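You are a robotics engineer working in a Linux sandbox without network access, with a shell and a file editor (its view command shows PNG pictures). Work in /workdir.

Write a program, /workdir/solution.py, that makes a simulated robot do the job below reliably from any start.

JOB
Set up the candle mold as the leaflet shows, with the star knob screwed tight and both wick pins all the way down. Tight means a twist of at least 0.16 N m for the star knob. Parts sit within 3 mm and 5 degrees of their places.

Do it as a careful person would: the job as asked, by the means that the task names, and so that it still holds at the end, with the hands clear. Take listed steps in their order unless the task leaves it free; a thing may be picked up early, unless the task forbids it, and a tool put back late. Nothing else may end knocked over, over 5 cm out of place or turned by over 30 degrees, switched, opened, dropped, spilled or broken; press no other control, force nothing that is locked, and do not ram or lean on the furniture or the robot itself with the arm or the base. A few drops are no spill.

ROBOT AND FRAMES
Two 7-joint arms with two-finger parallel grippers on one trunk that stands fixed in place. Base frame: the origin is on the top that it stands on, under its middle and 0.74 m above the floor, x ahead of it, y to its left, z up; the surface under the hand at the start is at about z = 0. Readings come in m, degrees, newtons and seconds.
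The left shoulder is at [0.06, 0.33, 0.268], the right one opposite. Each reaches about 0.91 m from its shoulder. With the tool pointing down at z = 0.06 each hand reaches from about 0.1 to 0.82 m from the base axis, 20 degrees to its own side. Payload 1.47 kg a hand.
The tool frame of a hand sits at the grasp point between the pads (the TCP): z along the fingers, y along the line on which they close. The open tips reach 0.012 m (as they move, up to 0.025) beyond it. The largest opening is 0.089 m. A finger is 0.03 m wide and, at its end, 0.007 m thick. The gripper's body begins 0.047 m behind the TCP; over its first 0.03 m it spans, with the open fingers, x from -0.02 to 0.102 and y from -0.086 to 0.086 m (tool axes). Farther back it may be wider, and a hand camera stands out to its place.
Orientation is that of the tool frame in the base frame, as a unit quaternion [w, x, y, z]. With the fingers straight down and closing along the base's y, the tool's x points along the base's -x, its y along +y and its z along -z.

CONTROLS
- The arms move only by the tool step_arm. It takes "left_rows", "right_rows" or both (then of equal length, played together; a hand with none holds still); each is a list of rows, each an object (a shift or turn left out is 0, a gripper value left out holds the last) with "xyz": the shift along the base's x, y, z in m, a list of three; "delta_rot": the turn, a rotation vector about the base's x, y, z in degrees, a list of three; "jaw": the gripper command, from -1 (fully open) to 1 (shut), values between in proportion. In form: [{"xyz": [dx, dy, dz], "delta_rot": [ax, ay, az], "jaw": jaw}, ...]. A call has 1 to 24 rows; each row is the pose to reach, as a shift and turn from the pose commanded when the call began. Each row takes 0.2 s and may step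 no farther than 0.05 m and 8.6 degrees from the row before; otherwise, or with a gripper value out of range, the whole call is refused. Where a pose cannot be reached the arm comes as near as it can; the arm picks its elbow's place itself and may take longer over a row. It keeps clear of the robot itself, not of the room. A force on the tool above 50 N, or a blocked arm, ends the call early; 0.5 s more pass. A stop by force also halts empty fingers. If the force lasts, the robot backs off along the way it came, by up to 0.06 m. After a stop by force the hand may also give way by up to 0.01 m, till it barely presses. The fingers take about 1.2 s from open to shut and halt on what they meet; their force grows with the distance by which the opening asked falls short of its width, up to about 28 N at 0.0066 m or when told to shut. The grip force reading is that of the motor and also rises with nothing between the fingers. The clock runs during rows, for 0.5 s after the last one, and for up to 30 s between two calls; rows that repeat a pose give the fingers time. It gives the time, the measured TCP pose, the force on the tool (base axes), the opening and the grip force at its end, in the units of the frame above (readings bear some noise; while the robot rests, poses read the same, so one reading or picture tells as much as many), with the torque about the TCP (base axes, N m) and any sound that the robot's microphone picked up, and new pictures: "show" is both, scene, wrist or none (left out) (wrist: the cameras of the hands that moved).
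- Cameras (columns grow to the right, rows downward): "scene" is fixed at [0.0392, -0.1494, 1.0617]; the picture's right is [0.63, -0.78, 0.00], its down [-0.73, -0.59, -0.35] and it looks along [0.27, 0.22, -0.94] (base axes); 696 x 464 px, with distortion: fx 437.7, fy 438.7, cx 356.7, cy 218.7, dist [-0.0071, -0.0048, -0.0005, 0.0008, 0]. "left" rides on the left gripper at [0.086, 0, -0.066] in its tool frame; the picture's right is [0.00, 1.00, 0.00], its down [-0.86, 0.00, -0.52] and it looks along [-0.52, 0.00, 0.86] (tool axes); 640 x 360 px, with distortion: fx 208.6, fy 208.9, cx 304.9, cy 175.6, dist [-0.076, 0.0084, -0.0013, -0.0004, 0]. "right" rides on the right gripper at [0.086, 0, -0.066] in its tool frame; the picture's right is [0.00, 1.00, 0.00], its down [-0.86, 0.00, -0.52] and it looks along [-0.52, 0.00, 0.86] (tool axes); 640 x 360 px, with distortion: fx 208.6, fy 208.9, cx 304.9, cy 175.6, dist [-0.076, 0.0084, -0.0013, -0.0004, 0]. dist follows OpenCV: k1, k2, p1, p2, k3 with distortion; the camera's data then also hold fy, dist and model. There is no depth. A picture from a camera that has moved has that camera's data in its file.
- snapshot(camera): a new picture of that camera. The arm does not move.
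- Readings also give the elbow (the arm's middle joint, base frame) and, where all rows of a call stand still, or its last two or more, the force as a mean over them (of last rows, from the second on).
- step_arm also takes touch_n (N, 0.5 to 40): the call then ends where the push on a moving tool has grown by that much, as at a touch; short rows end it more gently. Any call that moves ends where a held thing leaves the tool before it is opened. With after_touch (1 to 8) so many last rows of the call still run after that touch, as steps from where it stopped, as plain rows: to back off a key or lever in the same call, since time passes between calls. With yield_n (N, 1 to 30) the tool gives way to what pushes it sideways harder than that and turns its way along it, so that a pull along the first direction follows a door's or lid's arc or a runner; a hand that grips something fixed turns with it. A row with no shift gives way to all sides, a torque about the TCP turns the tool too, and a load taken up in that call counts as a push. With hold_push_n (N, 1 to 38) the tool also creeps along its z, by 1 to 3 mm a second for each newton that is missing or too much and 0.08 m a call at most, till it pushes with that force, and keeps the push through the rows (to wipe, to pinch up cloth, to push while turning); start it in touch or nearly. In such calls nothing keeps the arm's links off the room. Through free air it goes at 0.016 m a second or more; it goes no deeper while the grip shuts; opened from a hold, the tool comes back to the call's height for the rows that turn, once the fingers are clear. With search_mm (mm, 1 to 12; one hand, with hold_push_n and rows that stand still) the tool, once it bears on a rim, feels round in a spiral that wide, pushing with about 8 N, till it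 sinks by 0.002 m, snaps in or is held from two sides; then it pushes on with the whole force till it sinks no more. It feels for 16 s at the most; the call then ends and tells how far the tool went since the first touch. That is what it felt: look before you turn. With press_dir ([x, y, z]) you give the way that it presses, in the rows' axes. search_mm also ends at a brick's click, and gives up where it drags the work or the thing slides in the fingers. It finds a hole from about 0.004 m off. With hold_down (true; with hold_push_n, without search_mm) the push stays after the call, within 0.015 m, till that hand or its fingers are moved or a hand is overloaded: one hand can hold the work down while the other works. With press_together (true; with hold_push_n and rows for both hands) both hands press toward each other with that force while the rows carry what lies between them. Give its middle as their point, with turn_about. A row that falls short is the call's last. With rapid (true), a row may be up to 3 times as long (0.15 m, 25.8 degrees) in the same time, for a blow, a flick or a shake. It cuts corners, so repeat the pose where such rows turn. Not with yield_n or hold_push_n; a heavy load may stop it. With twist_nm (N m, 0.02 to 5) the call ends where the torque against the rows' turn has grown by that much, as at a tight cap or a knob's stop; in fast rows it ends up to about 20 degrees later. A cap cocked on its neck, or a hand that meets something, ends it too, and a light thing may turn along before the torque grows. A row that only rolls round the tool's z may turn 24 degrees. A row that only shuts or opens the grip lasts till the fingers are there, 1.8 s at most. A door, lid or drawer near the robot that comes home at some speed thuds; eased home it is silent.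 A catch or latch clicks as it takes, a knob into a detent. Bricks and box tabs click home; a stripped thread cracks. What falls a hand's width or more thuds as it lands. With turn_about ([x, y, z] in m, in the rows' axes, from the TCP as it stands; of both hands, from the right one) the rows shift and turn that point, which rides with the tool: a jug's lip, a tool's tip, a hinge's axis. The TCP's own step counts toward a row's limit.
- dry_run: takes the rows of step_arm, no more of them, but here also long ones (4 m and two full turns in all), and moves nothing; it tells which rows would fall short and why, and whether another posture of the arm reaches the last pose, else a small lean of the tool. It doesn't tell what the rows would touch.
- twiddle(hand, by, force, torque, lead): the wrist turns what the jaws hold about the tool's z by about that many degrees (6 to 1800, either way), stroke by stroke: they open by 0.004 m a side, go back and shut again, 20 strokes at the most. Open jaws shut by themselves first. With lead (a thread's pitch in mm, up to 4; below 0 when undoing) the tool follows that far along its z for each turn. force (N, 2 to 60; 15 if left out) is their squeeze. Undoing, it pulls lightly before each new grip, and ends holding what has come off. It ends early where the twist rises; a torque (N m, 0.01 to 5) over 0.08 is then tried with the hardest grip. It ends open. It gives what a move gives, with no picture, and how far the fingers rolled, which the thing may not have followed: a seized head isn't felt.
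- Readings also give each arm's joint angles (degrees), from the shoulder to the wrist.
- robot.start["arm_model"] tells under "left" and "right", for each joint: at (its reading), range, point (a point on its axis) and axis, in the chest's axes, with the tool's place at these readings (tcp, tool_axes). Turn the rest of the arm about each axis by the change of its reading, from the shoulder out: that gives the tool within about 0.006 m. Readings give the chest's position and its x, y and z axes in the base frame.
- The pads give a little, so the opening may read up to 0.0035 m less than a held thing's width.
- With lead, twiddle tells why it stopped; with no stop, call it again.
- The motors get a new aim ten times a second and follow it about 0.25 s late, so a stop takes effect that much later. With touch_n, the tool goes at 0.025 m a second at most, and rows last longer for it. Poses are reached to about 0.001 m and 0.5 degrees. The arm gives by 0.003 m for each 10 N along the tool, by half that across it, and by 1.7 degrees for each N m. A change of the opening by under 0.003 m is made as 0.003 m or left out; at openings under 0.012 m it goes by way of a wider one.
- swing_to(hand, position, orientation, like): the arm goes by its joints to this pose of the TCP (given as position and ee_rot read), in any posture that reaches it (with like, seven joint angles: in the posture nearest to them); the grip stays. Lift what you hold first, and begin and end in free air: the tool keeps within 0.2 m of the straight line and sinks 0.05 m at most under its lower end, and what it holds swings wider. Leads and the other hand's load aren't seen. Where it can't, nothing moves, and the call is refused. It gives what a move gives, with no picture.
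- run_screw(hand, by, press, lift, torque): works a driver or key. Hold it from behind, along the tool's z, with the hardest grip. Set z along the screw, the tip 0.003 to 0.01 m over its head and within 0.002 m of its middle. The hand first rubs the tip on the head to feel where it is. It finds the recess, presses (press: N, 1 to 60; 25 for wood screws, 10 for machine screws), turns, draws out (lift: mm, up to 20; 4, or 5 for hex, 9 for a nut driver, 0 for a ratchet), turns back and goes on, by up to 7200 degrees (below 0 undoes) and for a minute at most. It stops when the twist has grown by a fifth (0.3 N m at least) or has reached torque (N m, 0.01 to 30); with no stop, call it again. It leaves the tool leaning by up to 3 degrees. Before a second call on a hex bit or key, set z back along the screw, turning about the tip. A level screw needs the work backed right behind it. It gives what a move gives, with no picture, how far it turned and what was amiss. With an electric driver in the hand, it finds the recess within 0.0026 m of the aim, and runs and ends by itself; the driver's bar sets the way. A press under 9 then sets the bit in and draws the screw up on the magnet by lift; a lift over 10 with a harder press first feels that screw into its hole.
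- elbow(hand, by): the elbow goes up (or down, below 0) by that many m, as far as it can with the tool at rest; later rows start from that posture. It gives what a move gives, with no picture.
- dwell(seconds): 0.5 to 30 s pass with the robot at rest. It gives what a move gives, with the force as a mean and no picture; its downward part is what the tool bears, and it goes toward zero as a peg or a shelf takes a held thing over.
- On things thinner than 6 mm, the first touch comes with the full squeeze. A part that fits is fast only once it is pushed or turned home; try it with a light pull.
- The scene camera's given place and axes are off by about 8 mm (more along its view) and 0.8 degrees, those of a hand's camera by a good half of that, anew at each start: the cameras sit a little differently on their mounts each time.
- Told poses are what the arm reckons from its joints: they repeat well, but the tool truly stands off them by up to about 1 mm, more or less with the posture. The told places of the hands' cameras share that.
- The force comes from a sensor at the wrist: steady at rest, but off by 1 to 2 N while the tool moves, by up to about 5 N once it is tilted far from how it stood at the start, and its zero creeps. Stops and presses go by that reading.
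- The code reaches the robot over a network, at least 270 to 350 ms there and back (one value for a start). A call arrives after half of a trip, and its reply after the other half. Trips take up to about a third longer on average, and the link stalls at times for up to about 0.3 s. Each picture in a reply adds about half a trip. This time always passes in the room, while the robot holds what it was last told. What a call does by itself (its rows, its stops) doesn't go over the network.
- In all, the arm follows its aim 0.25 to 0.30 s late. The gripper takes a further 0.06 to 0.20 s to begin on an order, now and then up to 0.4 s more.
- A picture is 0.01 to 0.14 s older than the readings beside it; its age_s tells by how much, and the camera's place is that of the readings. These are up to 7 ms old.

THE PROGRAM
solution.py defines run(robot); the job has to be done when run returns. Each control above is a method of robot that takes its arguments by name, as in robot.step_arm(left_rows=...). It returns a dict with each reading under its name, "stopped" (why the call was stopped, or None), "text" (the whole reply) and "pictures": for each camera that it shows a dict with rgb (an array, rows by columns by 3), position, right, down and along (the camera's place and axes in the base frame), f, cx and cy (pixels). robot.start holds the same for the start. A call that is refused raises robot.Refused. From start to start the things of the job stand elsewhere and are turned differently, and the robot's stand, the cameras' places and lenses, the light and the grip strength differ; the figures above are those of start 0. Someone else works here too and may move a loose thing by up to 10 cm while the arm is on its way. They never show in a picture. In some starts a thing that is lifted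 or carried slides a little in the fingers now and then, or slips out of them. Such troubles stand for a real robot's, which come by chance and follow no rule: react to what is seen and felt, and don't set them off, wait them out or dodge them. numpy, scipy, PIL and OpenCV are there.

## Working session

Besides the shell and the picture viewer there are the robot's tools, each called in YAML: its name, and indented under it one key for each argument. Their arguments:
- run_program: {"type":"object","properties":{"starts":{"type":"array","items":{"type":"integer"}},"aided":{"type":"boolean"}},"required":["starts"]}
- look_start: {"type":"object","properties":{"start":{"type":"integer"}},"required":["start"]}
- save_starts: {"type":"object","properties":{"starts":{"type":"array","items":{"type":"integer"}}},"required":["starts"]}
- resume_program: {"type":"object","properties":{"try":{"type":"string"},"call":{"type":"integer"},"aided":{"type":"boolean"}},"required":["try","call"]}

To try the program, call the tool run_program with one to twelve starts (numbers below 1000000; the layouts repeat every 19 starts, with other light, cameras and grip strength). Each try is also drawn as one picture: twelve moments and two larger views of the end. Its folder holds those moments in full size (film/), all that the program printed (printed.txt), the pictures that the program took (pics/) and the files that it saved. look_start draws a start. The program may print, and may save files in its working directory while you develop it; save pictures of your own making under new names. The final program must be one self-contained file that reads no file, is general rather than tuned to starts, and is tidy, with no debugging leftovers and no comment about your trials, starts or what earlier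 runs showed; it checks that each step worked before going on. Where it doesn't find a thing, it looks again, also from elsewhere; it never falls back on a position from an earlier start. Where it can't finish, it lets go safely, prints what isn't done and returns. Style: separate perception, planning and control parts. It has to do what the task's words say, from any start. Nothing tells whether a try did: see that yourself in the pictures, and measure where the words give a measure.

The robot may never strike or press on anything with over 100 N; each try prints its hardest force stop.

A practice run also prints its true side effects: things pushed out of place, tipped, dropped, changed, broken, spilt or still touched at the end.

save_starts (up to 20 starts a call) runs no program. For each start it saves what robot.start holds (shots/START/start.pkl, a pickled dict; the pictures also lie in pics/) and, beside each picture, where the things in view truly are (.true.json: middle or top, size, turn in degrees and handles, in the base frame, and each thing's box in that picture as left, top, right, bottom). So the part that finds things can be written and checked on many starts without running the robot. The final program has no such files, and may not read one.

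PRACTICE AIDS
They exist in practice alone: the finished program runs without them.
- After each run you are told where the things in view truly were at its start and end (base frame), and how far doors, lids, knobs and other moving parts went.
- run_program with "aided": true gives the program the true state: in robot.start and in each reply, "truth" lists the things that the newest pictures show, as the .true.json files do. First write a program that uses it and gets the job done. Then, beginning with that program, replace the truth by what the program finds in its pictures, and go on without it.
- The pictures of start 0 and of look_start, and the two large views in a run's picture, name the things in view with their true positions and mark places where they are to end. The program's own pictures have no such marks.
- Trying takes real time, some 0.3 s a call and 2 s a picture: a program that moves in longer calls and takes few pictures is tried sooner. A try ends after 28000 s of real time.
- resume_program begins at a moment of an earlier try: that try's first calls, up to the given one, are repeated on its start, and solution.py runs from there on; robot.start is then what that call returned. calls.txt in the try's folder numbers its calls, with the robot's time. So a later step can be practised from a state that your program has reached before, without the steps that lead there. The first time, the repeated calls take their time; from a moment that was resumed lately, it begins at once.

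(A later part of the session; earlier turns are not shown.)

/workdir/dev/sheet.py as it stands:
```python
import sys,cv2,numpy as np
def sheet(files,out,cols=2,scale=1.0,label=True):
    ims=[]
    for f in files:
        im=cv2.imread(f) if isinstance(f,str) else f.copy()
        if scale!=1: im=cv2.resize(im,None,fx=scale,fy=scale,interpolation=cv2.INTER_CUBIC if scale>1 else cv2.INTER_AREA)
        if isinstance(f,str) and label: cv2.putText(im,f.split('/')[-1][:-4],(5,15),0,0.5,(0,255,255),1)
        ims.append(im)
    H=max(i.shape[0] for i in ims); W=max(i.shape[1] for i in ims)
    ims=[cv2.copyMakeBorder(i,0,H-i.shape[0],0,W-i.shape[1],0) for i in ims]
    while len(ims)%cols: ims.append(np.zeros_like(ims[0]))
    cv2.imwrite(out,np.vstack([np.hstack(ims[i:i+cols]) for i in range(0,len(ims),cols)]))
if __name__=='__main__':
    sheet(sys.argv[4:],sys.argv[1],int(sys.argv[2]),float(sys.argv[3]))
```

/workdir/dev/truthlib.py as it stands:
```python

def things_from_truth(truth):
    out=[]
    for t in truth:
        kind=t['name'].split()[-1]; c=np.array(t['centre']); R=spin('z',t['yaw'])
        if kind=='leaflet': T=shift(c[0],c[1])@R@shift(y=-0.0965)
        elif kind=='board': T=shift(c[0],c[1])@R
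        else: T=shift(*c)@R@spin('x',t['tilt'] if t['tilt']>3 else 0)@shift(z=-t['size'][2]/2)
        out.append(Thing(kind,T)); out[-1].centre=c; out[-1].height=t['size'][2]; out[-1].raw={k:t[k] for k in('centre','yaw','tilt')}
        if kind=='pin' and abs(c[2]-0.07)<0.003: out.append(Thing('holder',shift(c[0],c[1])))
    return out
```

```bash
cd /workdir/dev; cat src/38_planner.py src/40_control.py
```

```text
THREAD_START = 150.0
STOPOVER_COST, HIGHEST_COST = 1.5, 40
OPEN_PLACE = np.array([0.45, -0.2, 0.0])

# An overturned part is let go in one of these attitudes: (least tilt that counts as overturned, attitudes).
RIGHTING = {"seal": (100, list(spin("y", (55, 62)))), "yoke": (60, [spin("y", 90)]),
            "knob": (100, [spin("y", 88) @ spin("z", 30)])}
FREE_TURN = {"seal": 180, "tube": 45, "yoke": 90, "knob": 45, "pin": 45}

# Places from which the left hand looks over the table, and the right one mirrored: (x, y, yaw, pitch).
LOOKOUTS = ((0.32, 0.2, 0, 15), (0.5, 0.0, -90, 15))
MORE_LOOKOUTS = ((0.4, 0.3, 90, 15), (0.55, 0.1, 0, 15), (0.4, 0.1, 160, 10))
LOOKOUT_HEIGHT = 0.38


def downward(x, y, z, yaw, pitch=0.0):
    return shift(x, y, z) @ spin("z", yaw) @ spin("x", 180) @ spin("y", pitch)


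@dataclass
class Goal:
    """Where a part is to be put: into its seat, or down on the mat, turned by up to some angle, to be taken anew."""
    pose: np.ndarray
    on_mold: bool
    free_turn: float = 180.0


@dataclass
class Transfer:
    cost: float
    part: Thing
    grasp: Grasp
    take: Visit
    goal: Goal


class Planner:
    """Chooses arms, grasps and ways for the scene as it is known."""

    def __init__(self, arms, scene, joints_of):
        self.arms, self.scene, self.joints_of = arms, scene, joints_of
        self.unseen = []
        self.setbacks = Counter()
        self.rest = {}
        for side, arm in arms.items():
            postures = arm.postures(downward(0.2, 0.6 * OUTWARD[side], 0.40, 60 * OUTWARD[side]))
            self.rest[side] = postures[arm.strain(postures).argmin()]

    def space(self, side, without=None, other_joints=None):
        """What an arm has to avoid, with the other arm at rest unless its joints are given."""
        solids = [solid for thing in self.scene.things if thing not in (without, self.scene.held)
                  for solid in thing.solids()]
        return Space(self.arms[side], solids + self.unseen, self.arms[OTHER[side]],
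                     self.rest[OTHER[side]] if other_joints is None else other_joints)

    def posture(self, side, pose):
        """The easiest free posture for a tool pose, or None."""
        postures = self.arms[side].postures(pose)
        if len(postures):
            postures = postures[self.space(side).path_gaps(postures, FULL_OPENING) > 0.005]
        return postures[self.arms[side].strain(postures).argmin()] if len(postures) else None

    def high_views(self, side, lookouts):
        for x, y, yaw, pitch in lookouts:
            yield self.posture(side, downward(x, y * OUTWARD[side], LOOKOUT_HEIGHT, yaw * OUTWARD[side], pitch))

    def round_views(self, side, middle):
        """Postures that look at a point on the table from three sides."""
        for turn in bearing(middle - self.arms[side].shoulder) + np.array([-100, 0, 100]):
            postures = (self.posture(side, downward(*middle[:2], z, turn) @ shift(-0.03)) for z in (0.2, 0.27))
            yield from itertools.islice((joints for joints in postures if joints is not None), 1)

    def put(self, side, part, grasp, goal, joints):
        """The visit that puts a held part at its goal, or None.

        The knob has to sit in line with the wrist. If the fingers are in the way, a part may be let go
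        a little over the mat, and a pin a little over its seat.
        """
        screwing = goal.on_mold and part.kind == "knob"
        if screwing and not grasp.in_line:
            return None
        if goal.on_mold:
            poses = goal.pose @ twins_of(part.kind, any_turn=screwing)
        else:
            twins, middle = goal.pose @ twins_of(part.kind, 2), Thing(part.kind, goal.pose).middle
            tools = twins @ grasp.pose
            poses = (shift(*middle) @ spin("z", np.arange(-goal.free_turn, goal.free_turn, 15))
                     @ moved(twins[np.argmin(np.abs(tools[:, 2, 1]) + tools[:, 2, 2])], -middle))
        space, gaps = self.space(side, part), [0.0]
        if part.kind == "pin" or not goal.on_mold:
            gaps += [0.008, 0.016] + [0.03, 0.045] * (part.kind == "seal")
        for gap in gaps:
            lift = 0.01 + (ENTRY_DEPTH[part.kind] - gap) * goal.on_mold
            visit = best_visit(space, part.kind, shift(z=0.003 + gap) @ poses, grasp, joints, False, lift,
                               THREAD_START * screwing)
            if visit:
                return replace(visit, cost=visit.cost + 200 * gap, gap=gap)
        return None

    def takes(self, part, stands_for=None, fineness=1):
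        """The ways of taking a part: (least cost, part, grasp, a function that plans the visit)."""
        on_mold = any(np.linalg.norm((part.middle - mold.middle)[:2]) < 0.08 for mold in self.scene.of_kind("base"))
        lift = ENTRY_DEPTH[part.kind] + 0.01 if on_mold else 0.05 if part.kind == "pin" else 0.02
        poses = part.pose @ twins_of(part.kind, 12 / fineness)
        grasps = [*usual_grasps(part.kind), *other_grasps(part.kind, 15 // fineness)]
        return [(grasp.cost + self.setbacks[part.kind, side, grasp.pitch], stands_for or part, grasp,
                 cache(partial(best_visit, space, part.kind, poses, grasp, self.joints_of(side), True, lift)))
                for side in SIDES for space in [self.space(side, stands_for or part)] for grasp in grasps]

    def transfer(self, takes, goal, limit):
        """The cheapest of the takes, if there is one under the limit, after which the part can be put at the goal."""
        best = None
        for cost, part, grasp, plan in sorted(takes, key=lambda take: take[0]):
            if cost + 1.5 > limit:
                break
            take = not (goal.on_mold and part.kind == "knob" and not grasp.in_line) and plan()
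            put = take and cost + take.cost + 0.5 < limit and self.put(take.side, part, grasp, goal, take.joints)
            if put and cost + take.cost + put.cost < limit:
                best = Transfer(cost + take.cost + put.cost, part, grasp, take, goal)
                limit = best.cost
        return best

    def stopovers(self, part, near, attitude=np.eye(4)):
        """Goals on bare mat, apart from everything and from each other, nearest to a point first.

        A part that is not upright there has its top toward the robot, give or take its free turn.
        """
        spots, lying = self.scene.bare_spots, Thing(part.kind, frame(attitude[:3, :3]))
        foot = np.r_[lying.middle[:2], lying.points()[:, 2].min()]
        for solid in self.scene.solids(part):
            spots = spots[solid.distance(spots + 0.005 * UP) > 0.05 + part.size / 2]
        while len(spots):
            spot = spots[np.linalg.norm(spots - near, axis=1).argmin()]
            spots = spots[np.linalg.norm(spots - spot, axis=1) > 0.07]
            pose = shift(*spot) @ spin("z", bearing(-spot) - bearing(attitude[:3, 2])) @ moved(lying.pose, -foot)
            yield Goal(pose, False, 180 if lying.tilt < 5 else FREE_TURN[part.kind])

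    def by_stopover(self, part, takes, seat, limit):
        """The cheapest transfer that stands the part where it is easily fitted from; its cost includes that."""
        best = None
        for near in ((part.middle + seat.pose[:3, 3]) / 2, OPEN_PLACE):
            for stop in itertools.islice(self.stopovers(part, near), 4):
                second = self.transfer(self.takes(Thing(part.kind, stop.pose), part), seat, min(limit - 3, 7))
                first = second and self.transfer(takes, stop, limit - second.cost - STOPOVER_COST)
                if first:
                    best = replace(first, cost=first.cost + second.cost + STOPOVER_COST)
                    limit = best.cost - 1
        return best

    def to_open_place(self, part, takes):
        """A transfer that turns an overturned part a good way back, or else just brings it to an open place.

        The knob is laid on its side and the yoke stood on its end. A seal is leant on its edge and tips upright.
        """
        overturned, turned = RIGHTING.get(part.kind, (180, []))
        for attitude in turned * (part.tilt > overturned) + [part.pose]:
            stops = (stop for stop in self.stopovers(part, OPEN_PLACE, attitude)
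                     if np.linalg.norm(stop.pose[:2, 3] - part.pose[:2, 3]) > 0.06)
            for stop in itertools.islice(stops, 5):
                if transfer := self.transfer(takes, stop, HIGHEST_COST):
                    return transfer
        return None

    def fetch(self, parts, seat):
        """A transfer of one of the parts into the seat, or to a place from which that is easier."""
        for fineness in (1, 3):
            takes = {part: self.takes(part, fineness=fineness) for part in parts}
            best = self.transfer(sum(takes.values(), []), seat, HIGHEST_COST)
            for part in parts:
                if part.kind != "pin" and (best is None or best.cost > 8):
                    best = self.by_stopover(part, takes[part], seat, best.cost if best else HIGHEST_COST) or best
            for part in parts:
                best = best or self.to_open_place(part, takes[part])
            if best:
                return best
        raise Stuck(f"no way was found to take the {parts[0].kind}")


# ======================================================================================================
# Control
# ======================================================================================================

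def jaw_for(opening):
    return float(np.clip(1 - 2 * opening / FULL_OPENING, -1, 1))


class Hands:
    """Moves the arms and keeps their newest readings."""

    def __init__(self, robot):
        self.robot = robot
        self.state = robot.start
        self.aims = {}

    def ask(self, control, **arguments):
        try:
            return getattr(self.robot, control)(**arguments)
        except self.robot.Refused as refusal:
            raise Barred(f"{control} was refused: {refusal}") from None

    def act(self, control, **arguments):
        """Calls a control that moves; returns why it was stopped, or None."""
        self.state, self.aims = self.ask(control, **arguments), {}
        return self.state["stopped"]

    def picture(self, side):
        return self.ask("snapshot", camera=side)["pictures"][side]

    def pose(self, side):
        w, x, y, z = self.state[side + "_ee_rot"]
        return frame(Rotation.from_quat([x, y, z, w]).as_matrix(), self.state[side + "_position"])

    def is_at(self, side, pose, distance, angle):
        way, turn = difference(self.pose(side), pose)
        return np.linalg.norm(way) < distance and np.linalg.norm(turn) < angle

    def aim(self, side):
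        """The pose from which rows count: the one last commanded or, where that is not known, the measured one."""
        known = side in self.aims and self.is_at(side, self.aims[side], 0.002, 1.5)
        return self.aims[side] if known else self.pose(side)

    def joints(self, side):
        return np.array(self.state[side + "_joint angles"], float)

    def opening(self, side):
        return self.state[side + "_opening"]

    def holds(self, side, width):
        """Whether the shut fingers have something of about this width between them."""
        return 0.75 * width < self.opening(side) < width + 0.005

    def height(self, side):
        return self.state[side + "_position"][2]

    def load(self, side):
        """The force that pulls the hand down."""
        return -self.state[side + "_contact_force"][2]

    def swing(self, arm, joints):
        pose = arm.tool(joints)
        x, y, z, w = Rotation.from_matrix(pose[:3, :3]).as_quat().tolist()
        if stopped := self.act("swing_to", hand=arm.side, position=pose[:3, 3].tolist(), orientation=[w, x, y, z],
                               like=joints.tolist()):
            raise Trouble(f"the {arm.side} arm was stopped on its way: {stopped}")
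        self.aims[arm.side] = pose

    def play(self, side, poses, **options):
        """Plays one row for each pose; returns why it was stopped, or None."""
        start = self.aim(side)
        rows = [{"xyz": way.tolist(), "delta_rot": turn.tolist()}
                for way, turn in (difference(start, pose) for pose in poses)]
        stopped = self.act("step_arm", **{side + "_rows": rows}, **options)
        if not stopped and "hold_push_n" not in options:
            self.aims[side] = poses[-1]
        return stopped

    def move(self, side, corners, step=0.04, **options):
        """Goes along straight lines through the corners."""
        corners = [self.aim(side)] + corners
        for stretch in range(13):
            poses = [pose for a, b in zip(corners, corners[1:])
                     for pose in between(a, b, min(step * 1.3 ** stretch, 0.048), 8.0)]
            if len(poses) <= 24:
                break
        return self.play(side, poses, **options)

    def go(self, side, corners, **options):
        """The same through free air, where any stop or shortfall is trouble."""
        stopped = self.move(side, corners, **options)
        if stopped or not self.is_at(side, corners[-1], 0.006, 4):
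            raise Trouble(f"the {side} hand did not arrive: {stopped or 'it fell short'}")

    def lift(self, side, by, **options):
        return self.move(side, [moved(self.aim(side), by * UP)], **options)

    def sink(self, side, depth, pace):
        """Goes straight down, at this pace (m a row), till the hand touches something."""
        return self.lift(side, -depth, step=pace, touch_n=3)

    def press(self, side, newtons):
        self.play(side, [self.aim(side)] * 3, hold_push_n=newtons, press_dir=[0, 0, -1])

    def roll(self, side, degrees, pace, **options):
        """Turns the hand about its fingers' line, clockwise as the hand sees it."""
        turns = np.linspace(0, degrees, int(np.ceil(abs(degrees) / pace)) + 1)[1:]
        rows = [{"delta_rot": (turn * self.pose(side)[:3, 2]).tolist()} for turn in turns]
        return self.act("step_arm", **{side + "_rows": rows}, **options)

    def grip(self, side, opening):
        """Drives the fingers to an opening; returns the one that they reach."""
        if abs(self.opening(side) - opening) > 0.003:
            aims = self.aims
            self.act("step_arm", **{side + "_rows": [{"jaw": jaw_for(opening)}]})
            self.aims = aims
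        return self.opening(side)

    def lower(self, side, height):
        """Feels its way down toward a height of the hand; returns by how much it stays above that."""
        for _ in range(4):
            start = self.height(side)
            long_way = [(start - 0.008, 0.001), (height + 0.008, 0.004)] if start - height > 0.03 else []
            for goal, pace in long_way + [(height - 0.002, 0.001)]:
                if self.height(side) > goal and self.sink(side, self.height(side) - goal, pace):
                    break
            touch = self.height(side)
            self.press(side, 5)
            if self.height(side) - height < 0.002 or touch - self.height(side) < 0.001:
                break
        return self.height(side) - height

    def start_thread(self, arm):
        """Turns the held knob onto the post under a light push; returns whether it then stands a light pull."""
        side = arm.side
        turn = min(float(arm.room_to_roll(self.joints(side))), 200.0)
        self.roll(side, turn, 12, hold_push_n=4, twist_nm=0.12)
        height = self.height(side)
        for _ in range(8):
            self.lift(side, 0.0008)
            if self.load(side) > 2.0:
                return True
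            if self.height(side) > height + 0.002:
                break
        self.lift(side, 0.005)
        self.roll(side, -turn, 20)
        return False

    def screw_down(self, arm):
        """Screws the knob down; it is tight if, firmly gripped, it stops a slow turn at the full twist."""
        side = arm.side
        for _ in range(6):
            if self.act("twiddle", hand=side, by=1800, lead=THREAD_PITCH_MM, torque=TIGHT_TWIST):
                if arm.room_to_roll(self.joints(side)) < 30:
                    self.roll(side, -60, 20)
                gripped = abs(self.grip(side, 0) - STAR_FLATS) < 0.006
                stopped = self.roll(side, 24, 1, hold_push_n=8, twist_nm=TIGHT_TWIST)
                if gripped and "torque" in (stopped or ""):
                    return True
        return False
```

```bash
cd /workdir/dev; cat src/50_job.py dbg.py
```

```text
# ======================================================================================================
# The job
# ======================================================================================================

STEPS = [("seal", -1), ("seal", 1), ("tube", -1), ("tube", 1), ("yoke", 0), ("knob", 0), ("pin", -1), ("pin", 1)]
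TRIES_A_STEP = 20
PECKS = 0.0012 * np.array([(0, 0), (1, 0), (-1, 0), (0, 1), (0, -1), (2, 0), (-2, 0),
                           (1.2, 1.2), (-1.2, 1.2), (1.2, -1.2), (-1.2, -1.2)])
PIN_SLIDE = 0.025


@dataclass
class Hold:
    """A part in a hand: how it was taken, where it sits in the tool frame, and how often fitting it has failed."""
    side: str
    transfer: Transfer
    place: np.ndarray
    failures: int = 0


class Job:
    def __init__(self, robot):
        self.hands = Hands(robot)
        self.arms = {side: Arm(side, robot.start) for side in SIDES}
        self.scene = Scene([arm.column(0.065) for arm in self.arms.values()])
        self.planner = Planner(self.arms, self.scene, self.hands.joints)
        self.mounts = {side: Mount(carry(invert(self.hands.pose(side)), robot.start["pictures"][side]["position"]))
                       for side in SIDES}
        self.side = SIDES[0]
        self.hold = None
        self.way_back = []
        self.trying = None
        self.knob_tight = False

    # ---- Getting about and looking

    @property
    def mold(self):
        if not self.scene.of_kind("base"):
            raise Moved("the base is not where it was")
        return self.scene.of_kind("base")[0]

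    def swing_to(self, side, goal):
        hands, barred = self.hands, []
        load = Thing(self.scene.held.kind, self.hold.place) if self.hold and self.hold.side == side else None
        while np.abs(hands.joints(side) - goal).max() > 2:
            space = self.planner.space(side, other_joints=hands.joints(OTHER[side]))
            path = len(barred) < 8 and Route(space, hands.joints(side), goal, hands.opening(side), load, barred).find()
            if not path:
                raise Barred(f"no free way was found for the {side} arm")
            try:
                for joints in path:
                    leg = (hands.joints(side), joints)
                    hands.swing(self.arms[side], joints)
                return
            except Barred:
                barred.append(leg)

    def park(self, side):
        if not self.hands.is_at(side, self.arms[side].tool(self.planner.rest[side]), 0.02, 20):
            self.swing_to(side, self.planner.rest[side])

    def travel(self, side, joints):
        self.park(OTHER[side])
        self.side = side
        self.swing_to(side, joints)

    def view(self, side):
        if self.hold:
            self.scene.held.pose = self.hands.pose(self.hold.side) @ self.hold.place
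        return View(self.hands.picture(side), self.mounts[side], self.hands.pose(side), self.hands.opening(side))

    def views_from(self, side, postures):
        """Takes a picture from each posture that the arm can get to."""
        for joints in postures:
            if joints is not None:
                try:
                    self.travel(side, joints)
                except Trouble as trouble:
                    print(f"A view is left out: {trouble}.")
                else:
                    yield self.view(side)

    def look_over_table(self):
        """Finds the table, the leaflet, the base and some marks roughly, from high up; returns the views."""
        scene, views = self.scene, []
        self.planner.unseen = [box(0.8, 1.4, 0, 0.28, x=0.65)]
        for side in SIDES:
            self.hands.lift(side, max(LOOKOUT_HEIGHT - self.hands.height(side), 0))
        for lookouts in (LOOKOUTS, MORE_LOOKOUTS):
            scene.things = []
            for side in SIDES[::-1]:
                views += self.views_from(side, self.planner.high_views(side, lookouts))
            scene.map_table(views)
            scene.discover(views, views, ("leaflet", "base", "board", "seal", "yoke"))
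            if not scene.missing("leaflet") and not scene.missing("base"):
                return views
        raise Stuck("the leaflet or the base was not found")

    def survey(self):
        """Learns how each camera sits by looking at the base from three sides, and then finds all things."""
        scene, planner = self.scene, self.planner
        overviews = self.look_over_table()
        planner.unseen = [box(0.9, 1.4, 0, 0.135, x=0.6)]
        views = list(overviews)
        for side in SIDES:
            close = list(self.views_from(side, planner.round_views(side, self.mold.middle)))
            mount = self.mounts[side]
            mount.pose, mount.doubt = frame(), MOUNT_DOUBT
            far = [view for view in overviews if view.mount is mount]
            if len(close) < 2 or not scene.calibrate(mount, far + close):
                raise Moved("the views of the base do not agree")
            views += close
        scene.start_anew(overviews, views)
        planner.unseen = []

    def search(self, needed):
        """Looks for whatever is missing, from one place after another, till the needed kinds are all found."""
        views = [self.view(self.side)]
        more = (view for side in (self.side, OTHER[self.side])
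                for view in self.views_from(side, self.planner.high_views(side, LOOKOUTS + MORE_LOOKOUTS)))
        while views[-1] is not None:
            self.scene.discover(views[-2:], views, [kind for kind in KIT if self.scene.missing(kind)])
            if not any(self.scene.missing(kind) for kind in needed):
                return
            views.append(next(more, None))

    def look_at(self, target, earlier=()):
        """Measures the target, its neighbours and what the hand holds; ends the try if any has moved."""
        view = self.view(self.side)
        if self.hold:
            self.check_hold(view)
        if self.scene.update([*earlier, view], target.middle, target) > 0.007:
            raise Moved(f"things at the {target.kind} are not as they were")
        return view

    # ---- Taking and letting go

    def slipped(self):
        return self.hold is not None and not self.hands.holds(self.hold.side, self.hold.transfer.grasp.width)

    def check_hold(self, view):
        if self.slipped():
            raise Moved(f"the {self.scene.held.kind} slipped out")
        tool = self.hands.pose(self.hold.side)
        if not self.scene.measure_held(view, tool, self.hands.opening(self.hold.side)):
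            print(f"The {self.scene.held.kind} does not show well in the hand.")
        self.hold.place = invert(tool) @ self.scene.held.pose

    def take(self, transfer):
        part, grasp, visit = transfer.part, transfer.grasp, transfer.take
        side, (above, near, at) = visit.side, visit.way_in
        planned = at @ invert(grasp.pose)
        self.hands.grip(side, grasp.wide)
        self.travel(side, visit.joints)
        first = self.look_at(part)
        self.way_back = [above]
        self.hands.go(side, [near])
        self.look_at(part, [first])
        change = nearest_twin(part.kind, part.pose, planned) @ invert(planned)
        self.way_back = [change @ near, above]
        self.hands.go(side, [change @ near, change @ at], step=0.008, touch_n=5)
        tool = self.hands.pose(side)
        self.hands.grip(side, 0)
        if not self.hands.holds(side, grasp.width):
            self.hands.grip(side, grasp.wide)
            raise Trouble(f"the fingers did not close on the {part.kind} as planned")
        self.hold, self.scene.held = Hold(side, transfer, invert(tool) @ change @ planned), part
        self.way_back = [moved(corner, (change @ at - at)[:3, 3]) for corner in visit.way_out]
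        self.back_away()
        self.check_hold(self.view(side))

    def back_away(self):
        """Draws the hand back into free air, also after a part has slipped out on that way."""
        corners, self.way_back = self.way_back, []
        if corners and self.hands.move(self.side, corners) and self.slipped():
            self.hands.move(self.side, corners[-1:])

    def let_go(self, visit):
        """Opens the fingers and draws them back; returns the part."""
        side, part = self.side, self.scene.held
        part.pose = self.hands.pose(side) @ self.hold.place
        self.hands.grip(side, self.hold.transfer.grasp.wide)
        self.hold = self.scene.held = None
        self.way_back = [visit.way_out[-1]]
        self.hands.move(side, [self.hands.aim(side) @ shift(z=-BACK_OFF)], step=0.02)
        return part

    def plan_put(self, goal):
        hold = self.hold
        grasp = replace(hold.transfer.grasp, pose=invert(hold.place))
        return self.planner.put(hold.side, self.scene.held, grasp, goal, self.hands.joints(hold.side))

    def set_down(self):
        """Puts the held part on bare mat: where that was planned, or else nearby, upright or as it is held."""
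        side, part, planned = self.hold.side, self.scene.held, self.hold.transfer.goal
        nearby = [itertools.islice(self.planner.stopovers(part, part.middle, attitude), 10)
                  for attitude in (frame(), part.pose)]
        goals = itertools.chain([] if planned.on_mold else [planned], *nearby)
        visit = next(filter(None, map(self.plan_put, goals)), None)
        if visit is None:
            raise Trouble(f"no place was found to set the {part.kind} down")
        pose = visit.way_in[-1] @ self.hold.place
        self.travel(side, visit.joints)
        view = self.view(side)
        self.check_hold(view)
        if self.scene.update([view], pose[:3, 3]) > 0.007:
            raise Moved("things near the bare mat are not as they were")
        self.way_back = [visit.way_in[0]]
        self.hands.go(side, [moved(pose, 0.005 * UP) @ invert(self.hold.place)])
        self.hands.sink(side, 0.006 if visit.gap else 0.012, 0.001)
        self.let_go(visit)
        part.pose = nearest_twin(part.kind, moved(part.pose, -part.points()[:, 2].min() * UP), frame())
        if part.tilt < 5 or part.kind == "yoke":
            self.scene.update([self.view(side)], part.middle, part)
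        else:  # It comes to rest in its own way, and is looked for afresh.
            self.scene.lose(part)
        self.back_away()

    # ---- Fitting

    def sight(self, step, like):
        """Measures the seat and the held part; returns the tool pose, turned like another, that seats the part."""
        (kind, end), view = step, self.look_at(self.mold)
        seat, tool = self.mold.pose @ seat_of(kind, end), self.hands.pose(self.side)
        if kind == "pin":
            seat = self.scene.pin_seat(self.mold, end, view)
            self.hold.place = invert(tool) @ swivel_to_tip(view, self.scene.held.pose, tool[:3, 1])
        return nearest_twin(kind, seat, like, any_turn=kind == "knob") @ invert(self.hold.place)

    def insert(self, step, visit):
        """Lowers the held part into its seat; where it lands on a rim, it tries again a little to the side.

        A pin that binds on the last stretch is left to slide the rest of the way.
        """
        side, kind, hands = self.side, step[0], self.hands
        entry, like = ENTRY_DEPTH[kind], visit.way_in[-1] @ self.hold.place
        hover, play = (entry + 0.025, PIN_SLIDE - visit.gap) if kind == "pin" else (entry + 0.01, 0.003)
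        tool = self.sight(step, like)
        for peck in PECKS:
            self.way_back = [moved(tool, hover * UP), visit.way_in[0]]
            hands.go(side, self.way_back[:1], step=0.015)
            tool = self.sight(step, like)
            ahead = unit(tool[:3, 0] * (1, 1, 0))
            tool = moved(tool, peck[0] * ahead + peck[1] * np.cross(UP, ahead))
            hands.go(side, [moved(tool, (entry + 0.003) * UP)], step=0.008)
            if kind == "knob":
                hands.lower(side, tool[2, 3] + entry)
                if hands.start_thread(self.arms[side]):
                    self.knob_tight = hands.screw_down(self.arms[side])
                    return
            elif hands.lower(side, tool[2, 3] + visit.gap) < play:
                return
        raise Trouble(f"the {kind} does not go in")

    def deliver(self, step):
        """Puts the held part into its seat and checks that it sits there; sets it down if it is held unsuitably."""
        kind, end = step
        suits = self.scene.held.kind == kind and self.hold.failures < (3 if kind == "pin" else 1)
        visit = suits and self.plan_put(Goal(self.mold.pose @ seat_of(kind, end), True))
        if not visit:
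            self.set_down()
            return
        self.travel(self.hold.side, visit.joints)
        self.insert(step, visit)
        part = self.let_go(visit)
        if not self.scene.seat(part, end, self.view(self.side)):
            self.knob_tight &= kind != "knob"
            raise Trouble(f"the {kind} does not sit in its place")
        self.back_away()

    # ---- The order of things

    def steps_left(self):
        fitted = [part for mold in self.scene.of_kind("base") for part in mold.fitted] or self.scene.last_fitted
        done = {(part.kind, round(part.pose[0, 3] / CAVITY_X)) for part in fitted}
        return [step for step in STEPS if step not in done]

    def work_on(self, step):
        if not self.scene.calibrated:
            self.survey()
        if any(self.scene.missing(kind) for kind in KIT):
            self.search(("base", step[0]))
        if not self.hold:
            parts = self.scene.of_kind(step[0])
            if not parts:
                raise Stuck(f"no {step[0]} was found")
            transfer = self.planner.fetch(parts, Goal(self.mold.pose @ seat_of(*step), True))
            self.trying = (step[0], transfer.take.side, transfer.grasp.pitch)
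            self.take(transfer)
        self.deliver(step)

    def recover(self, trouble, kind):
        """Backs away, and makes sure that the next try rests on a new look or takes another way."""
        self.back_away()
        if self.slipped():
            self.hands.grip(self.hold.side, self.hold.transfer.grasp.wide)
            self.scene.lose(self.scene.held)
            self.hold = self.scene.held = None
        elif isinstance(trouble, Stuck):
            for part in self.scene.of_kind(kind):
                self.scene.lose(part)
        elif not isinstance(trouble, Moved):
            self.planner.setbacks[self.trying] = 2 * self.planner.setbacks[self.trying] + 3
            if self.hold:
                self.hold.failures += 1

    def assemble(self):
        tries = Counter()
        while self.steps_left() and tries[self.steps_left()[0]] < TRIES_A_STEP:
            step, self.trying = self.steps_left()[0], None
            tries[step] += 1
            try:
                self.work_on(step)
            except Trouble as trouble:
                print(f"At the {step[0]}: {trouble}.")
                tries[step] += 4 * isinstance(trouble, Stuck)
                self.recover(trouble, step[0])

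    def finish(self):
        """Sets down what is still held, takes the hands away and tells how the job stands."""
        for _ in range(3):
            try:
                if self.hold:
                    self.set_down()
                self.park(self.side)
                break
            except Trouble as trouble:
                print(f"While clearing away: {trouble}.")
                self.recover(trouble, None)
        left = [f"a {kind} is not fitted" for kind, _ in self.steps_left()]
        left += ["the knob is not tight"] * (not self.knob_tight)
        print("Not done: " + ", ".join(left) + "." if left else "The mold is set up.")


def run(robot):
    job = Job(robot)
    job.assemble()
    job.finish()


# ---- development only: logging
import pickle, time, traceback
LOG = open('log.txt', 'w')
def say(*a): print(*a, file=LOG, flush=True)
def r1(v, k=1000, n=1): return np.round(np.array(v, float) * k, n).tolist()
class Spy:
    def __init__(s, robot):
        s.r = robot; s.start = robot.start; s.Refused = robot.Refused; s.state = robot.start; s.n = 0; s.calls = 0; s.truth = []
    def __getattr__(s, name):
        def call(**k):
            try: o = getattr(s.r, name)(**k)
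            except s.r.Refused as e: say('   REFUSED', name, e); raise
            s.calls += 1
            if 'left_position' in o: s.state = o
            if name == 'snapshot':
                s.n += 1; s.truth = o.get('truth', [])
                pickle.dump(dict(tag='', side=k['camera'], pic=o['pictures'][k['camera']], truth=s.truth, state={a: b for a, b in s.state.items() if a not in ('pictures', 'text', 'truth', 'arm_model')}), open('view%03d.pkl' % s.n, 'wb'))
                say(f'   c{s.calls} view{s.n}')
            else:
                h = k.get('hand') or ('left' if 'left_rows' in k else 'right'); rows = k.get(h + '_rows'); d = ''
                if rows: d = f"{len(rows)}x " + ' '.join(f"{a}={r1(b) if a == 'xyz' else r1(b, 1, 2)}" for a, b in rows[-1].items() if a != 'delta_rot' or np.abs(b).max() > 0.05)
                opts = {a: b for a, b in k.items() if a not in ('hand', 'position', 'orientation', 'like', 'press_dir') and not a.endswith('_rows')}
                say(f"   c{s.calls} t{o['time_s']:.0f} {name[:5]} {h[0]} {d} {opts or ''} -> {r1(o[h + '_position'])} F{o[h + '_contact_force']} Tz{o[h + '_ft_torque'][2]} op{o[h + '_opening'] * 1000:.1f}/{o[h + '_grasp_force']:.0f} {(o['stopped'] or '')[:110]}" + (' SOUND ' + str(o.get('heard')) if o.get('heard') else ''))
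            return o
        return call
def err_of(spy, thing):
    out = []
    for t in things_from_truth(spy.truth):
        if t.kind == thing.kind:
            c = carry(thing.pose, [0, 0, t.height / 2]); out.append((np.linalg.norm(c - t.centre), r1(c - t.centre), round(thing.tilt, 1), t.raw['tilt'], round((heading(thing.pose) - t.raw['yaw'] + 30) % 60 - 30, 1)))
    return min(out)[1:] if out else None
def run(robot):
    if not robot.start.get('pictures'): robot.start['pictures'] = {h: robot.snapshot(camera=h)['pictures'][h] for h in SIDES}
    spy = Spy(robot); job = Job(spy); plans = []; t0 = time.process_time()
    def wrap(name, before=None, after=None):
        obj = job if hasattr(job, name) else job.hands if hasattr(job.hands, name) else job.planner
        f = getattr(obj, name)
        def g(*a):
            say('>>', name, before(*a) if before else '')
            try: o = f(*a)
            except Trouble as e: say('!!', name, type(e).__name__, e); raise
            if after: say('<<', name, after(o, *a))
            return o
        setattr(obj, name, g)
    def taking(t):
        plans.append(f'{t.part.kind[:2]}:{t.take.side[0]}{t.grasp.pitch}' + '*' * (not t.goal.on_mold)); return plans[-1], round(float(t.cost), 1)
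    wrap('take', taking); wrap('deliver'); wrap('set_down'); wrap('search'); wrap('insert'); wrap('screw_down', None, lambda o, *a: o); wrap('fetch', None, lambda o, *a: round(time.process_time() - t0))
    wrap('lower', None, lambda o, *a: round(o * 1000, 1)); wrap('start_thread', None, lambda o, a: o); wrap('sight', None, lambda o, *a: (r1(o[:3, 3]), r1(job.hold.place[:3, 3])))
    wrap('survey', None, lambda o: [(t.kind, r1(t.pose[:3, 3], n=0), round(t.tilt)) for t in job.scene.things])
    shares, fits, scene = {}, [], job.scene
    follow, measure_on, best_guess, plain_fit = scene.follow, scene.measure_on, scene.best_guess, fit
    def spy_follow(thing, view, old):
        o = follow(thing, view, old); shares[old] = o[0]; return o
    def spy_on(mold, part, *a):
        share, pose = measure_on(mold, part, *a); T = invert(mold.pose @ part.pose) @ pose
        say('report', part.kind, round(share, 2), r1(T[:3, 3]), round(angle_between(T[:3, 2], UP), 1)); return share, pose
    def spy_fit(things, *a):
        o = plain_fit(things, *a)
        if len(things) == 1 and scene.held and things[0].kind == scene.held.kind: fits.append(round(float(o[0][0]), 2))
        return o
    scene.follow, scene.measure_on, globals()['fit'] = spy_follow, spy_on, spy_fit
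    wrap('look_at', None, lambda o, t, *a: (t.kind, err_of(spy, t), round(float(shares.get(t, -1)), 2)))
    wrap('check_hold', None, lambda o, v: (err_of(spy, job.scene.held), fits[-4:]))
    if 'prepare' in globals(): prepare(job, spy)
    try:
        job.assemble(); job.finish()
    except Exception:
        traceback.print_exc(file=LOG); LOG.flush(); raise
    print(' '.join(plans), 'cpu', round(time.process_time() - t0))
```

```bash
cd /workdir/dev; cat mock1.py data.py
```

```text
"""Offline closed-loop mock: kinematics, crude contacts, flat renderer. usage: mock1.py start[:trouble] ..."""
import sys,pickle,json,time,glob,cv2,numpy as np
sys.path.insert(0,'/workdir/dev')
from data import S
from scipy.spatial.transform import Rotation
TILT={(8,'seal'):178,(10,'seal'):-2,(13,'knob'):-10,(16,'seal'):87,(18,'knob'):23}
def all_truth(st):
    d={}
    for k in (st%19,st%19+19):
      for f in glob.glob(f'/workdir/shots/{k}/pics/*.true.json'):
        for x in json.load(open(f))['things']: d[(x['name'],tuple(np.round(x['centre'],2)))]=x
    return list(d.values())
PAINT=dict(metal=(150,150,150),red=(190,40,35),yellow=(235,200,70),slate=(55,57,65),blue=(40,110,210),pale=(225,225,222)); PAINT['not mat']=(165,140,115); PAINT['pale or not mat']=(225,225,222)
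class Mock:
    class Refused(Exception): pass
    def __init__(s,st,trouble='',seed=0):
        s.rng=np.random.default_rng(st+1000*seed); s.trouble=trouble
        s.start=pickle.load(open(f'/workdir/shots/{st}/start.pkl','rb')); s.things=[]
        for t in S.things_from_truth(all_truth(st)):
            if any(u.kind==t.kind and np.linalg.norm(u.middle-t.middle)<0.02 for u in s.things): continue
            if t.kind in('seal','knob') and t.tilt>3:
                h=TILT.get((st%19,t.kind))
                if h is None:
                    b=min([u for u in S.things_from_truth(all_truth(st)) if u.kind=='board'],key=lambda u:np.linalg.norm(u.middle-t.centre)); d=t.centre-b.middle; h=np.degrees(np.arctan2(d[1],d[0])); h=90*round(h/90)
                t.pose=S.shift(*t.centre)@S.spin('z',h)@S.spin('y',t.raw['tilt'])@S.spin('z',30)@S.shift(z=-t.height/2)
            s.things.append(t)
        B=[t for t in s.things if t.kind=='board']; b0=[t for t in s.things if t.kind=='base'][0]
        if len(B)==1:
            c=np.mean([t.middle for t in s.things if t.kind=='pin'],0); s.things.append(S.Thing('board',S.shift(*(c*(1,1,0)))@S.spin('z',0)@S.shift(*(-c*(1,1,0)))@B[0].pose)); d=S.unit((c-B[0].middle)*(1,1,0)); ax=np.eye(3)[np.abs(d).argmax()]*np.sign(d[np.abs(d).argmax()]); s.things[-1].pose=S.moved(B[0].pose,ax*0.45)
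        s.base=[t for t in s.things if t.kind=='base'][0]; s.base.pose=S.moved(s.base.pose,(0,0,-s.base.pose[2,3]))
        s.table=(-0.1,0.65,-0.5,0.7) if s.base.pose[0,3]<0.35 else (-0.1,1.05,-0.39,0.38)
        s.arms={h:S.Arm(h,s.start) for h in S.SIDES}; s.q={h:np.array(s.start[h+'_joint angles']) for h in S.SIDES}; s.op={h:0.0889 for h in S.SIDES}
        s.mount={h:S.Mount(np.array([0.086,0,-0.066]),S.nudged(np.eye(4),s.rng.normal(size=6)*np.r_[[0.004]*3,[0.007]*3],np.zeros(3))) for h in S.SIDES}
        s.held={}; s.t=0; s.force=0; s.twist=0; s.knob=None; s.seated=[]; s.pics=0; s.carried=0; s.log=[]; s.side='left'
        s.start.update(s.out()); s.start['pictures']={h:s.picture(h,False) for h in S.SIDES}
    def tool(s,h): return s.arms[h].tool(s.q[h])
    def out(s,stopped=None):
        o=dict(stopped=stopped,time_s=round(s.t,1),text='')
        for h in S.SIDES:
            T=s.tool(h); x,y,z,w=Rotation.from_matrix(T[:3,:3]).as_quat()
            o.update({h+'_position':T[:3,3].round(4).tolist(),h+'_ee_rot':[w,x,y,z],h+'_joint angles':s.q[h].round(1).tolist(),h+'_opening':s.op[h],h+'_grasp_force':20*(h in s.held),h+'_contact_force':[0,0,s.force],h+'_ft_torque':[0,0,s.twist]})
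        return o
    def picture(s,h,draw=True):
        T=s.tool(h); R=T[:3,:3]@np.array([[0,1,0],[-0.8572,0,-0.515],[-0.515,0,0.8572]]).T
        p=dict(position=S.carry(T,[0.086,0,-0.066]),right=R[:,0],down=R[:,1],along=R[:,2],f=208.6,fy=208.6,cx=305.,cy=176.,dist=[0]*5,rgb=np.zeros((360,640,3),np.uint8))
        if not draw: return p
        V=S.View(p,s.mount[h],T,s.op[h]); im=np.zeros((1080,1920,3),np.uint8); im[:]=(140,105,75); C=S.invert(V.camera); eye=V.camera[:3,3]
        def fill(P,col):
            L=S.carry(C,P)
            if L[:,2].max()<0.02: return
            if L[:,2].min()<0.02:
                a=L[L[:,2]>=0.02][:,None]; b=L[L[:,2]<0.02][None]; L=np.vstack([a[:,0],(a+(b-a)*((a[...,2:]-0.02)/(a[...,2:]-b[...,2:]))).reshape(-1,3)])
            u=((L[:,:2]/L[:,2:]*208.6+(305,176))+0.5)*3-0.5
            cv2.fillConvexPoly(im,np.int32(np.round(cv2.convexHull(np.float32(u))*16)),col,8,4)
        fill(S.lattice(s.table[:2],s.table[2:],(0,)),(70,113,108)); items=[]
        for t in s.things:
            if t.kind in('board','base'):
                if t.kind=='board': fill(t.points(),PAINT['not mat']); continue
                fill(S.carry(t.pose,S.slab(0.17,0.076,0.01,0,0.012)),(120,120,120)); fill(S.carry(t.pose,S.RIMS['base'][0][0]),(225,225,228))
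                for r in S.RIMS['base'][1:]: fill(S.carry(t.pose,r[0]),(175,175,178))
            for i,(paint,l) in enumerate(S.LUMPS[t.kind]):
                P=S.carry(t.pose,l); lv=1 if t.kind=='seal' and t in s.seated else 0
                items.append((np.linalg.norm(P.mean(0)-eye)+lv-0.2*(t.kind in('yoke','knob','pin') and P[:,2].mean()>0.1)-0.1*(t.kind in('knob','pin') and P[:,2].mean()>0.118),P,PAINT[paint],t if i==len(S.LUMPS[t.kind])-1 or t.kind=='yoke' else None))
        for so in V.hand: items.append((np.linalg.norm(so.pose[:3,3]-eye)-0.3,so.surface(),(35,35,35),None))
        for _,P,col,t in sorted(items,key=lambda x:-x[0]):
            fill(P,col)
            if t and t.kind!='base':
                for rim,face,side in S.RIMS.get(t.kind,[]):
                    R_=S.carry(t.pose,rim)
                    if face*t.pose[:3,2]@(eye-R_.mean(0))>0: fill(R_,(240,240,240) if side>0 else (25,22,22))
        im=cv2.GaussianBlur(cv2.resize(im,(640,360),interpolation=cv2.INTER_AREA),(0,0),0.6)
        p['rgb']=np.uint8(np.clip(im+s.rng.normal(size=im.shape)*2,0,255)); s.pics+=1; s.last=p['rgb']
        return p
    def snapshot(s,camera): s.t+=0.5; return dict(pictures={camera:s.picture(camera)},stopped=None)
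    def sync(s):
        for h,(t,pl) in s.held.items():
            if t is not s.knob: t.pose=s.tool(h)@pl
    def check(s,h,path,what):
        held=s.held.get(h); T=s.arms[h].tool(path)
        near=[t for t in s.things if not(held and t is held[0])]
        sp=S.Space(s.arms[h],[x for t in near for x in t.solids()],s.arms[S.OTHER[h]],s.q[S.OTHER[h]]); sp.other_radii=sp.other_radii-0.015
        g=min(sp.hand_gaps(T,s.op[h]).min()+0.002,sp.link_gaps(path).min()+0.01)
        if held and what=='swing': g=min(g,sp.load_gaps(T,S.Thing(held[0].kind,held[1])).min()+0.003)
        if g<-0.0025: print(f'   !! collision {what} {h} {g*1000:.1f} mm at t={s.t:.0f}')
    def events(s,h,goal):
        kind,_,what=s.trouble.partition('.')
        if h in s.held and s.held[h][0].kind==kind and what.startswith('drop'):
            t,_=s.held.pop(h); s.op[h]=0; s.trouble=''; att=what[4:] or '0'
            R=S.spin('z',s.rng.uniform(0,360))@(S.spin('x',float(att)) if kind=='yoke' else S.spin('y',float(att))@S.spin('z',30))
            for _ in range(200):
                p=t.middle*(1,1,0)+s.rng.normal(size=3)*(0.08,0.08,0); u=S.Thing(kind,R); u.pose=S.moved(R,p-u.middle*(1,1,0)-(0,0,u.points()[:,2].min()))
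                if all(x.distance(u.points()).min()>0.005 for o in s.things if o is not t for x in o.solids()) and s.table[2]+0.08<p[1]<s.table[3]-0.08 and 0.2<p[0]<s.table[1]-0.08: break
            t.pose=u.pose; print('   [dropped at',p.round(2),']'); return 'the thing left the hand'
        if h in s.held and s.held[h][0].kind==kind and what=='slide':
            t,pl=s.held[h]; s.held[h]=(t,S.invert(s.tool(h))@S.moved(t.pose,(0,0,-0.004))); s.trouble=''; print('   [slid]')
        if what=='move':
            for t in s.things:
                if t.kind==kind and t not in s.seated and np.linalg.norm((t.middle-goal)[:2])<0.06 and goal[2]<0.3 and (kind!='base' or h in s.held):
                    for _ in range(200):
                        a=s.rng.uniform(0,6.3); d=s.rng.uniform(0.03,0.1); N=S.nudged(np.eye(4),np.array([d*np.cos(a),d*np.sin(a),0,0,0,s.rng.normal()*0.3]),t.middle*(1,1,0)); u=S.Thing(kind,N@t.pose)
                        if kind!='base': u.pose[2,3]-=u.points()[:,2].min()
                        P=np.vstack([x.surface() for x in u.solids()])
                        if all(x.distance(P).min()>0.005 for o in s.things if o is not t and o not in s.seated for x in o.solids()) and u.middle[0]>0.17:
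                            t.pose=u.pose
                            for o in s.seated if kind=='base' else (): o.pose=N@o.pose
                            print('   [moved by %.0f mm]'%(d*1000)); break
                    s.trouble=''; break
    def swing_to(s,hand,position,orientation,like):
        path=np.linspace(s.q[hand],like,20); s.check(hand,path,'swing'); s.t+=1.5+np.abs(path[0]-path[-1]).max()/60
        s.q[hand]=np.array(like); s.sync(); st=s.events(hand,np.array(position)); s.sync(); return s.out(st)
    def floor(s,t):
        """lowest height for the held thing's lowest point"""
        P=t.points(); low=P[P[:,2]<P[:,2].min()+0.001].mean(0); end=t.pose[:3,3] if t.tilt<90 else S.carry(t.pose,[0,0,S.TUBE_LENGTH]); loc=S.carry(S.invert(s.base.pose),end)
        if abs(loc[0])<0.085 and abs(loc[1])<0.038:
            e=np.hypot(abs(loc[0])-(0 if t.kind in('yoke','knob') else 0.045),loc[1]); s.err=e; ok=e<{'tube':0.002,'seal':0.002}.get(t.kind,0.0013)
            return S.SEAT_HEIGHT[t.kind]+(0 if ok and t.kind!='knob' else S.ENTRY_DEPTH[t.kind]),ok
        return 0.0,False
    def goto(s,h,poses):
        path=s.arms[h].follow(s.q[h],poses)
        if path is None:
            lo,hi=s.arms[h].low.copy(),s.arms[h].high.copy(); s.arms[h].low=lo-5; s.arms[h].high=hi+5; path=s.arms[h].follow(s.q[h],poses); s.arms[h].low,s.arms[h].high=lo,hi
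        if path is None: print('   !! fell short',h,s.t); return
        s.check(h,path,'move'); s.q[h]=path[-1]; s.sync()
    def step_arm(s,**k):
        st=None; s.force=0; s.twist=0
        for h in S.SIDES:
            rows=k.get(h+'_rows')
            if rows is None: continue
            assert 1<=len(rows)<=24,len(rows)
            X=np.array([[0]*6]+[list(r.get('xyz',[0,0,0]))+list(r.get('delta_rot',[0,0,0])) for r in rows],float); d=np.diff(X,axis=0); T=s.tool(h)
            assert np.linalg.norm(d[:,:3],axis=1).max()<=0.05 and (np.linalg.norm(d[:,3:],axis=1).max()<=8.6 or np.abs(np.cross(d[:,3:],T[:3,2])).max()<0.01 and np.abs(d[:,3:]).max()<=24)
            s.t+=0.9+0.2*len(rows)
            ps=[S.frame(Rotation.from_rotvec(x[3:],degrees=True).as_matrix()@T[:3,:3],T[:3,3]+x[:3]) for x in X[1:]]
            held=s.held.get(h)
            if 'hold_push_n' in k and not X[:,3:].any(): ps=[S.moved(T,(0,0,-0.01))]
            if held and held[0] is s.knob:
                if X[-1,2]>0 and not X[-1,3:].any(): s.force=-3; continue
                if s.tight and 'twist_nm' in k: s.twist=0.23; st='the torque grew'; continue
            elif held and ps[-1][2,3]<T[2,3]:
                u=S.Thing(held[0].kind,ps[-1]@held[1]); f,ok=s.floor(u); over=f-u.points()[:,2].min()
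                if over>0:
                    if 'touch_n' not in k and 'hold_push_n' not in k: print('   !! rammed',over)
                    ps=[S.moved(ps[-1],(0,0,over))]; st='touch'; s.log.append(f'{held[0].kind[:2]}{s.err*1000:.1f}') if f>0 and 'touch_n' in k else 0
            if held and held[0].kind=='knob' and s.knob is None and 'hold_push_n' in k and X[-1,3:].any() and s.floor(held[0])[1]: s.knob=held[0]; s.tight=False
            if 'jaw' in rows[-1]:
                s.t+=1; want=(1-rows[-1]['jaw'])/2*0.0889
                if want>s.op[h]:
                    s.op[h]=want
                    if held:
                        t=s.held.pop(h)[0]; f,ok=s.floor(t); t.pose=S.moved(t.pose,(0,0,(f-t.points()[:,2].min()) if t is not s.knob else 0))
                        if ok and t not in s.seated:
                            loc=S.invert(s.base.pose)@t.pose; t.pose=s.base.pose@S.nearest_twin(t.kind,S.seat_of(t.kind,0 if t.kind in('yoke','knob') else np.sign(loc[0,3])),loc,t.kind=='knob'); s.seated.append(t)
                        elif not ok and t.tilt<(60 if t.kind=='seal' else 25): t.pose=S.shift(*t.pose[:2,3],f)@S.spin('z',S.heading(t.pose))
                        elif t.kind=='yoke' and t.tilt<80: t.pose=S.shift(*t.pose[:2,3],f)@S.spin('z',S.heading(t.pose))@S.shift(x=0.03*np.sign(t.pose[2,0])); print('   [toppled]')
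                        elif t.kind=='seal' and t.tilt>110: t.pose=S.shift(*t.middle[:2],S.SEAL_TOP)@S.spin('x',180)
                        elif not ok: print('   [left tilted %.0f]'%t.tilt)
                elif not held:
                    old=s.op[h]; s.op[h]=want; best=None
                    for t in s.things if want<old-0.004 and (want==0 or abs(want-0.0475)<1e-4 or abs(want-0.0405)<1e-4) else ():
                        if t.kind in S.SEAT_HEIGHT:
                            P=S.lattice(np.linspace(-0.015,0.015,7),np.arange(-old/2,old/2,0.0005),(0.006,0.012,0.018)); ins=np.min([x.distance(S.carry(T,P)) for x in t.solids()],0)<0
                            if ins.any(): best=(t,P[ins,1].min(),P[ins,1].max())
                    if best:
                        t,a,b=best; s.op[h]=b-a if t.kind!='knob' else 0.032; s.held[h]=(t,S.shift(y=-(a+b)/2)@S.invert(T)@t.pose); s.sync()
                        if t in s.seated and t is not s.knob: s.seated.remove(t)
            s.goto(h,ps)
        return s.out(st)
    def twiddle(s,hand,by,lead,torque):
        s.t+=110; assert s.knob; T=s.tool(hand); s.held.pop(hand,None); s.op[hand]=0.048; d=s.knob.pose[2,3]-S.SEAT_HEIGHT['knob']
        s.knob.pose=s.base.pose@S.seat_of('knob',0)@S.spin('z',S.heading(T)-S.heading(s.base.pose)); s.goto(hand,[S.moved(T,(0,0,-d))]); s.tight=True
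        return s.out('the twist at the wrist rose to the torque asked for')
if __name__=='__main__':
    for a in sys.argv[1:]:
        st,_,tr=a.partition(':'); m=Mock(int(st),tr); t0=time.time(); print('==',a,flush=True); J=S.Job(m); plans=[]
        take=J.take
        def logged(t): plans.append(f'{t.part.kind[:2]}:{t.take.side[0]}{t.grasp.pitch}({t.cost:.0f})'+'*'*(not t.goal.on_mold)); take(t)
        J.take=logged; J.assemble(); J.finish()
        print('  ',' '.join(plans),'|',' '.join(m.log),f'| seated {len(m.seated)} sim {m.t:.0f} pics {m.pics} cpu {time.time()-t0:.0f}',flush=True); cv2.imwrite('/tmp/last.png',m.last[:,:,::-1])
import pickle,glob,sys,json,numpy as np,cv2
sys.path.insert(0,'/workdir/dev')
from sheet import sheet
np.set_printoptions(precision=4,suppress=True,linewidth=200)
def load(run):
    fs=sorted(glob.glob(f'/workdir/runs/{run}/view*.pkl'))
    return [pickle.load(open(f,'rb')) for f in fs] if fs else pickle.load(open(f'/workdir/runs/{run}/log.pkl','rb'))
def tile(ims,cols,out):
    ims=list(ims)
    while len(ims)%cols: ims.append(np.zeros_like(ims[0]))
    cv2.imwrite(out,np.vstack([np.hstack(ims[i:i+cols]) for i in range(0,len(ims),cols)])[:,:,::-1])
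RUNS=sorted(r.split('/')[-1] for r in glob.glob('/workdir/runs/009*'))
import subprocess,importlib.util
def lib():
    src=''.join(open(f).read() for f in sorted(glob.glob('/workdir/dev/'+__import__('os').environ.get('SRC','src')+'/[0-5]*.py')))+open('/workdir/dev/truthlib.py').read()
    import os,types; m=types.ModuleType('devlib'); f='/tmp/devlib%d.py'%os.getpid(); open(f,'w').write(src); sys.modules['devlib']=m; exec(compile(src,f,'exec'),m.__dict__); return m
S=lib()
def tool_of(v,side=None):
    side=side or v['side']; w,x,y,z=v['state'][side+'_ee_rot']; return S.frame(S.Rotation.from_quat([x,y,z,w]).as_matrix(),v['state'][side+'_position'])
def new_mounts(): return {h:S.Mount(np.array([0.086,0,-0.066])) for h in S.SIDES}
def view_of(v,mounts): return S.View(v['pic'],mounts[v['side']],tool_of(v),v['state'][v['side']+'_opening'])
def draw(view,things,reach=3,zoom=1,box=None,others=()):
    im=view.rgb; x0=y0=0
    if box is not None:
        c=view.pixels(box[0][None])[0]; x0=int(np.clip(c[0]-box[1],0,640-2*box[1])); y0=int(np.clip(c[1]-box[2],0,360-2*box[2])); im=im[y0:y0+2*box[2],x0:x0+2*box[1]]
    im=cv2.resize(im,None,fx=zoom,fy=zoom,interpolation=cv2.INTER_CUBIC)
    mem=[(t,k,p,[s.at(p) for s in S.SOLIDS[k]]) for t in list(things)+[o for o in others if o not in things] for k,p in t.members()]
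    for t,k,p,own in mem:
        if k=='holder' or t not in things: continue
        P,sl,off,sure=S.find_edges(view,k,p,[s for m in mem if m[3] is not own for s in m[3]],reach)
        if len(P):
            for u,o,s in zip((view.pixels(P)-(x0,y0)+0.5)*zoom-0.5,off,sure):
                good=s*np.exp(-o*o/2); cv2.circle(im,tuple(np.round(u).astype(int).tolist()),int(zoom>2),(0,255,0) if good>0.4 else (255,0,255),-1)
    return im
```

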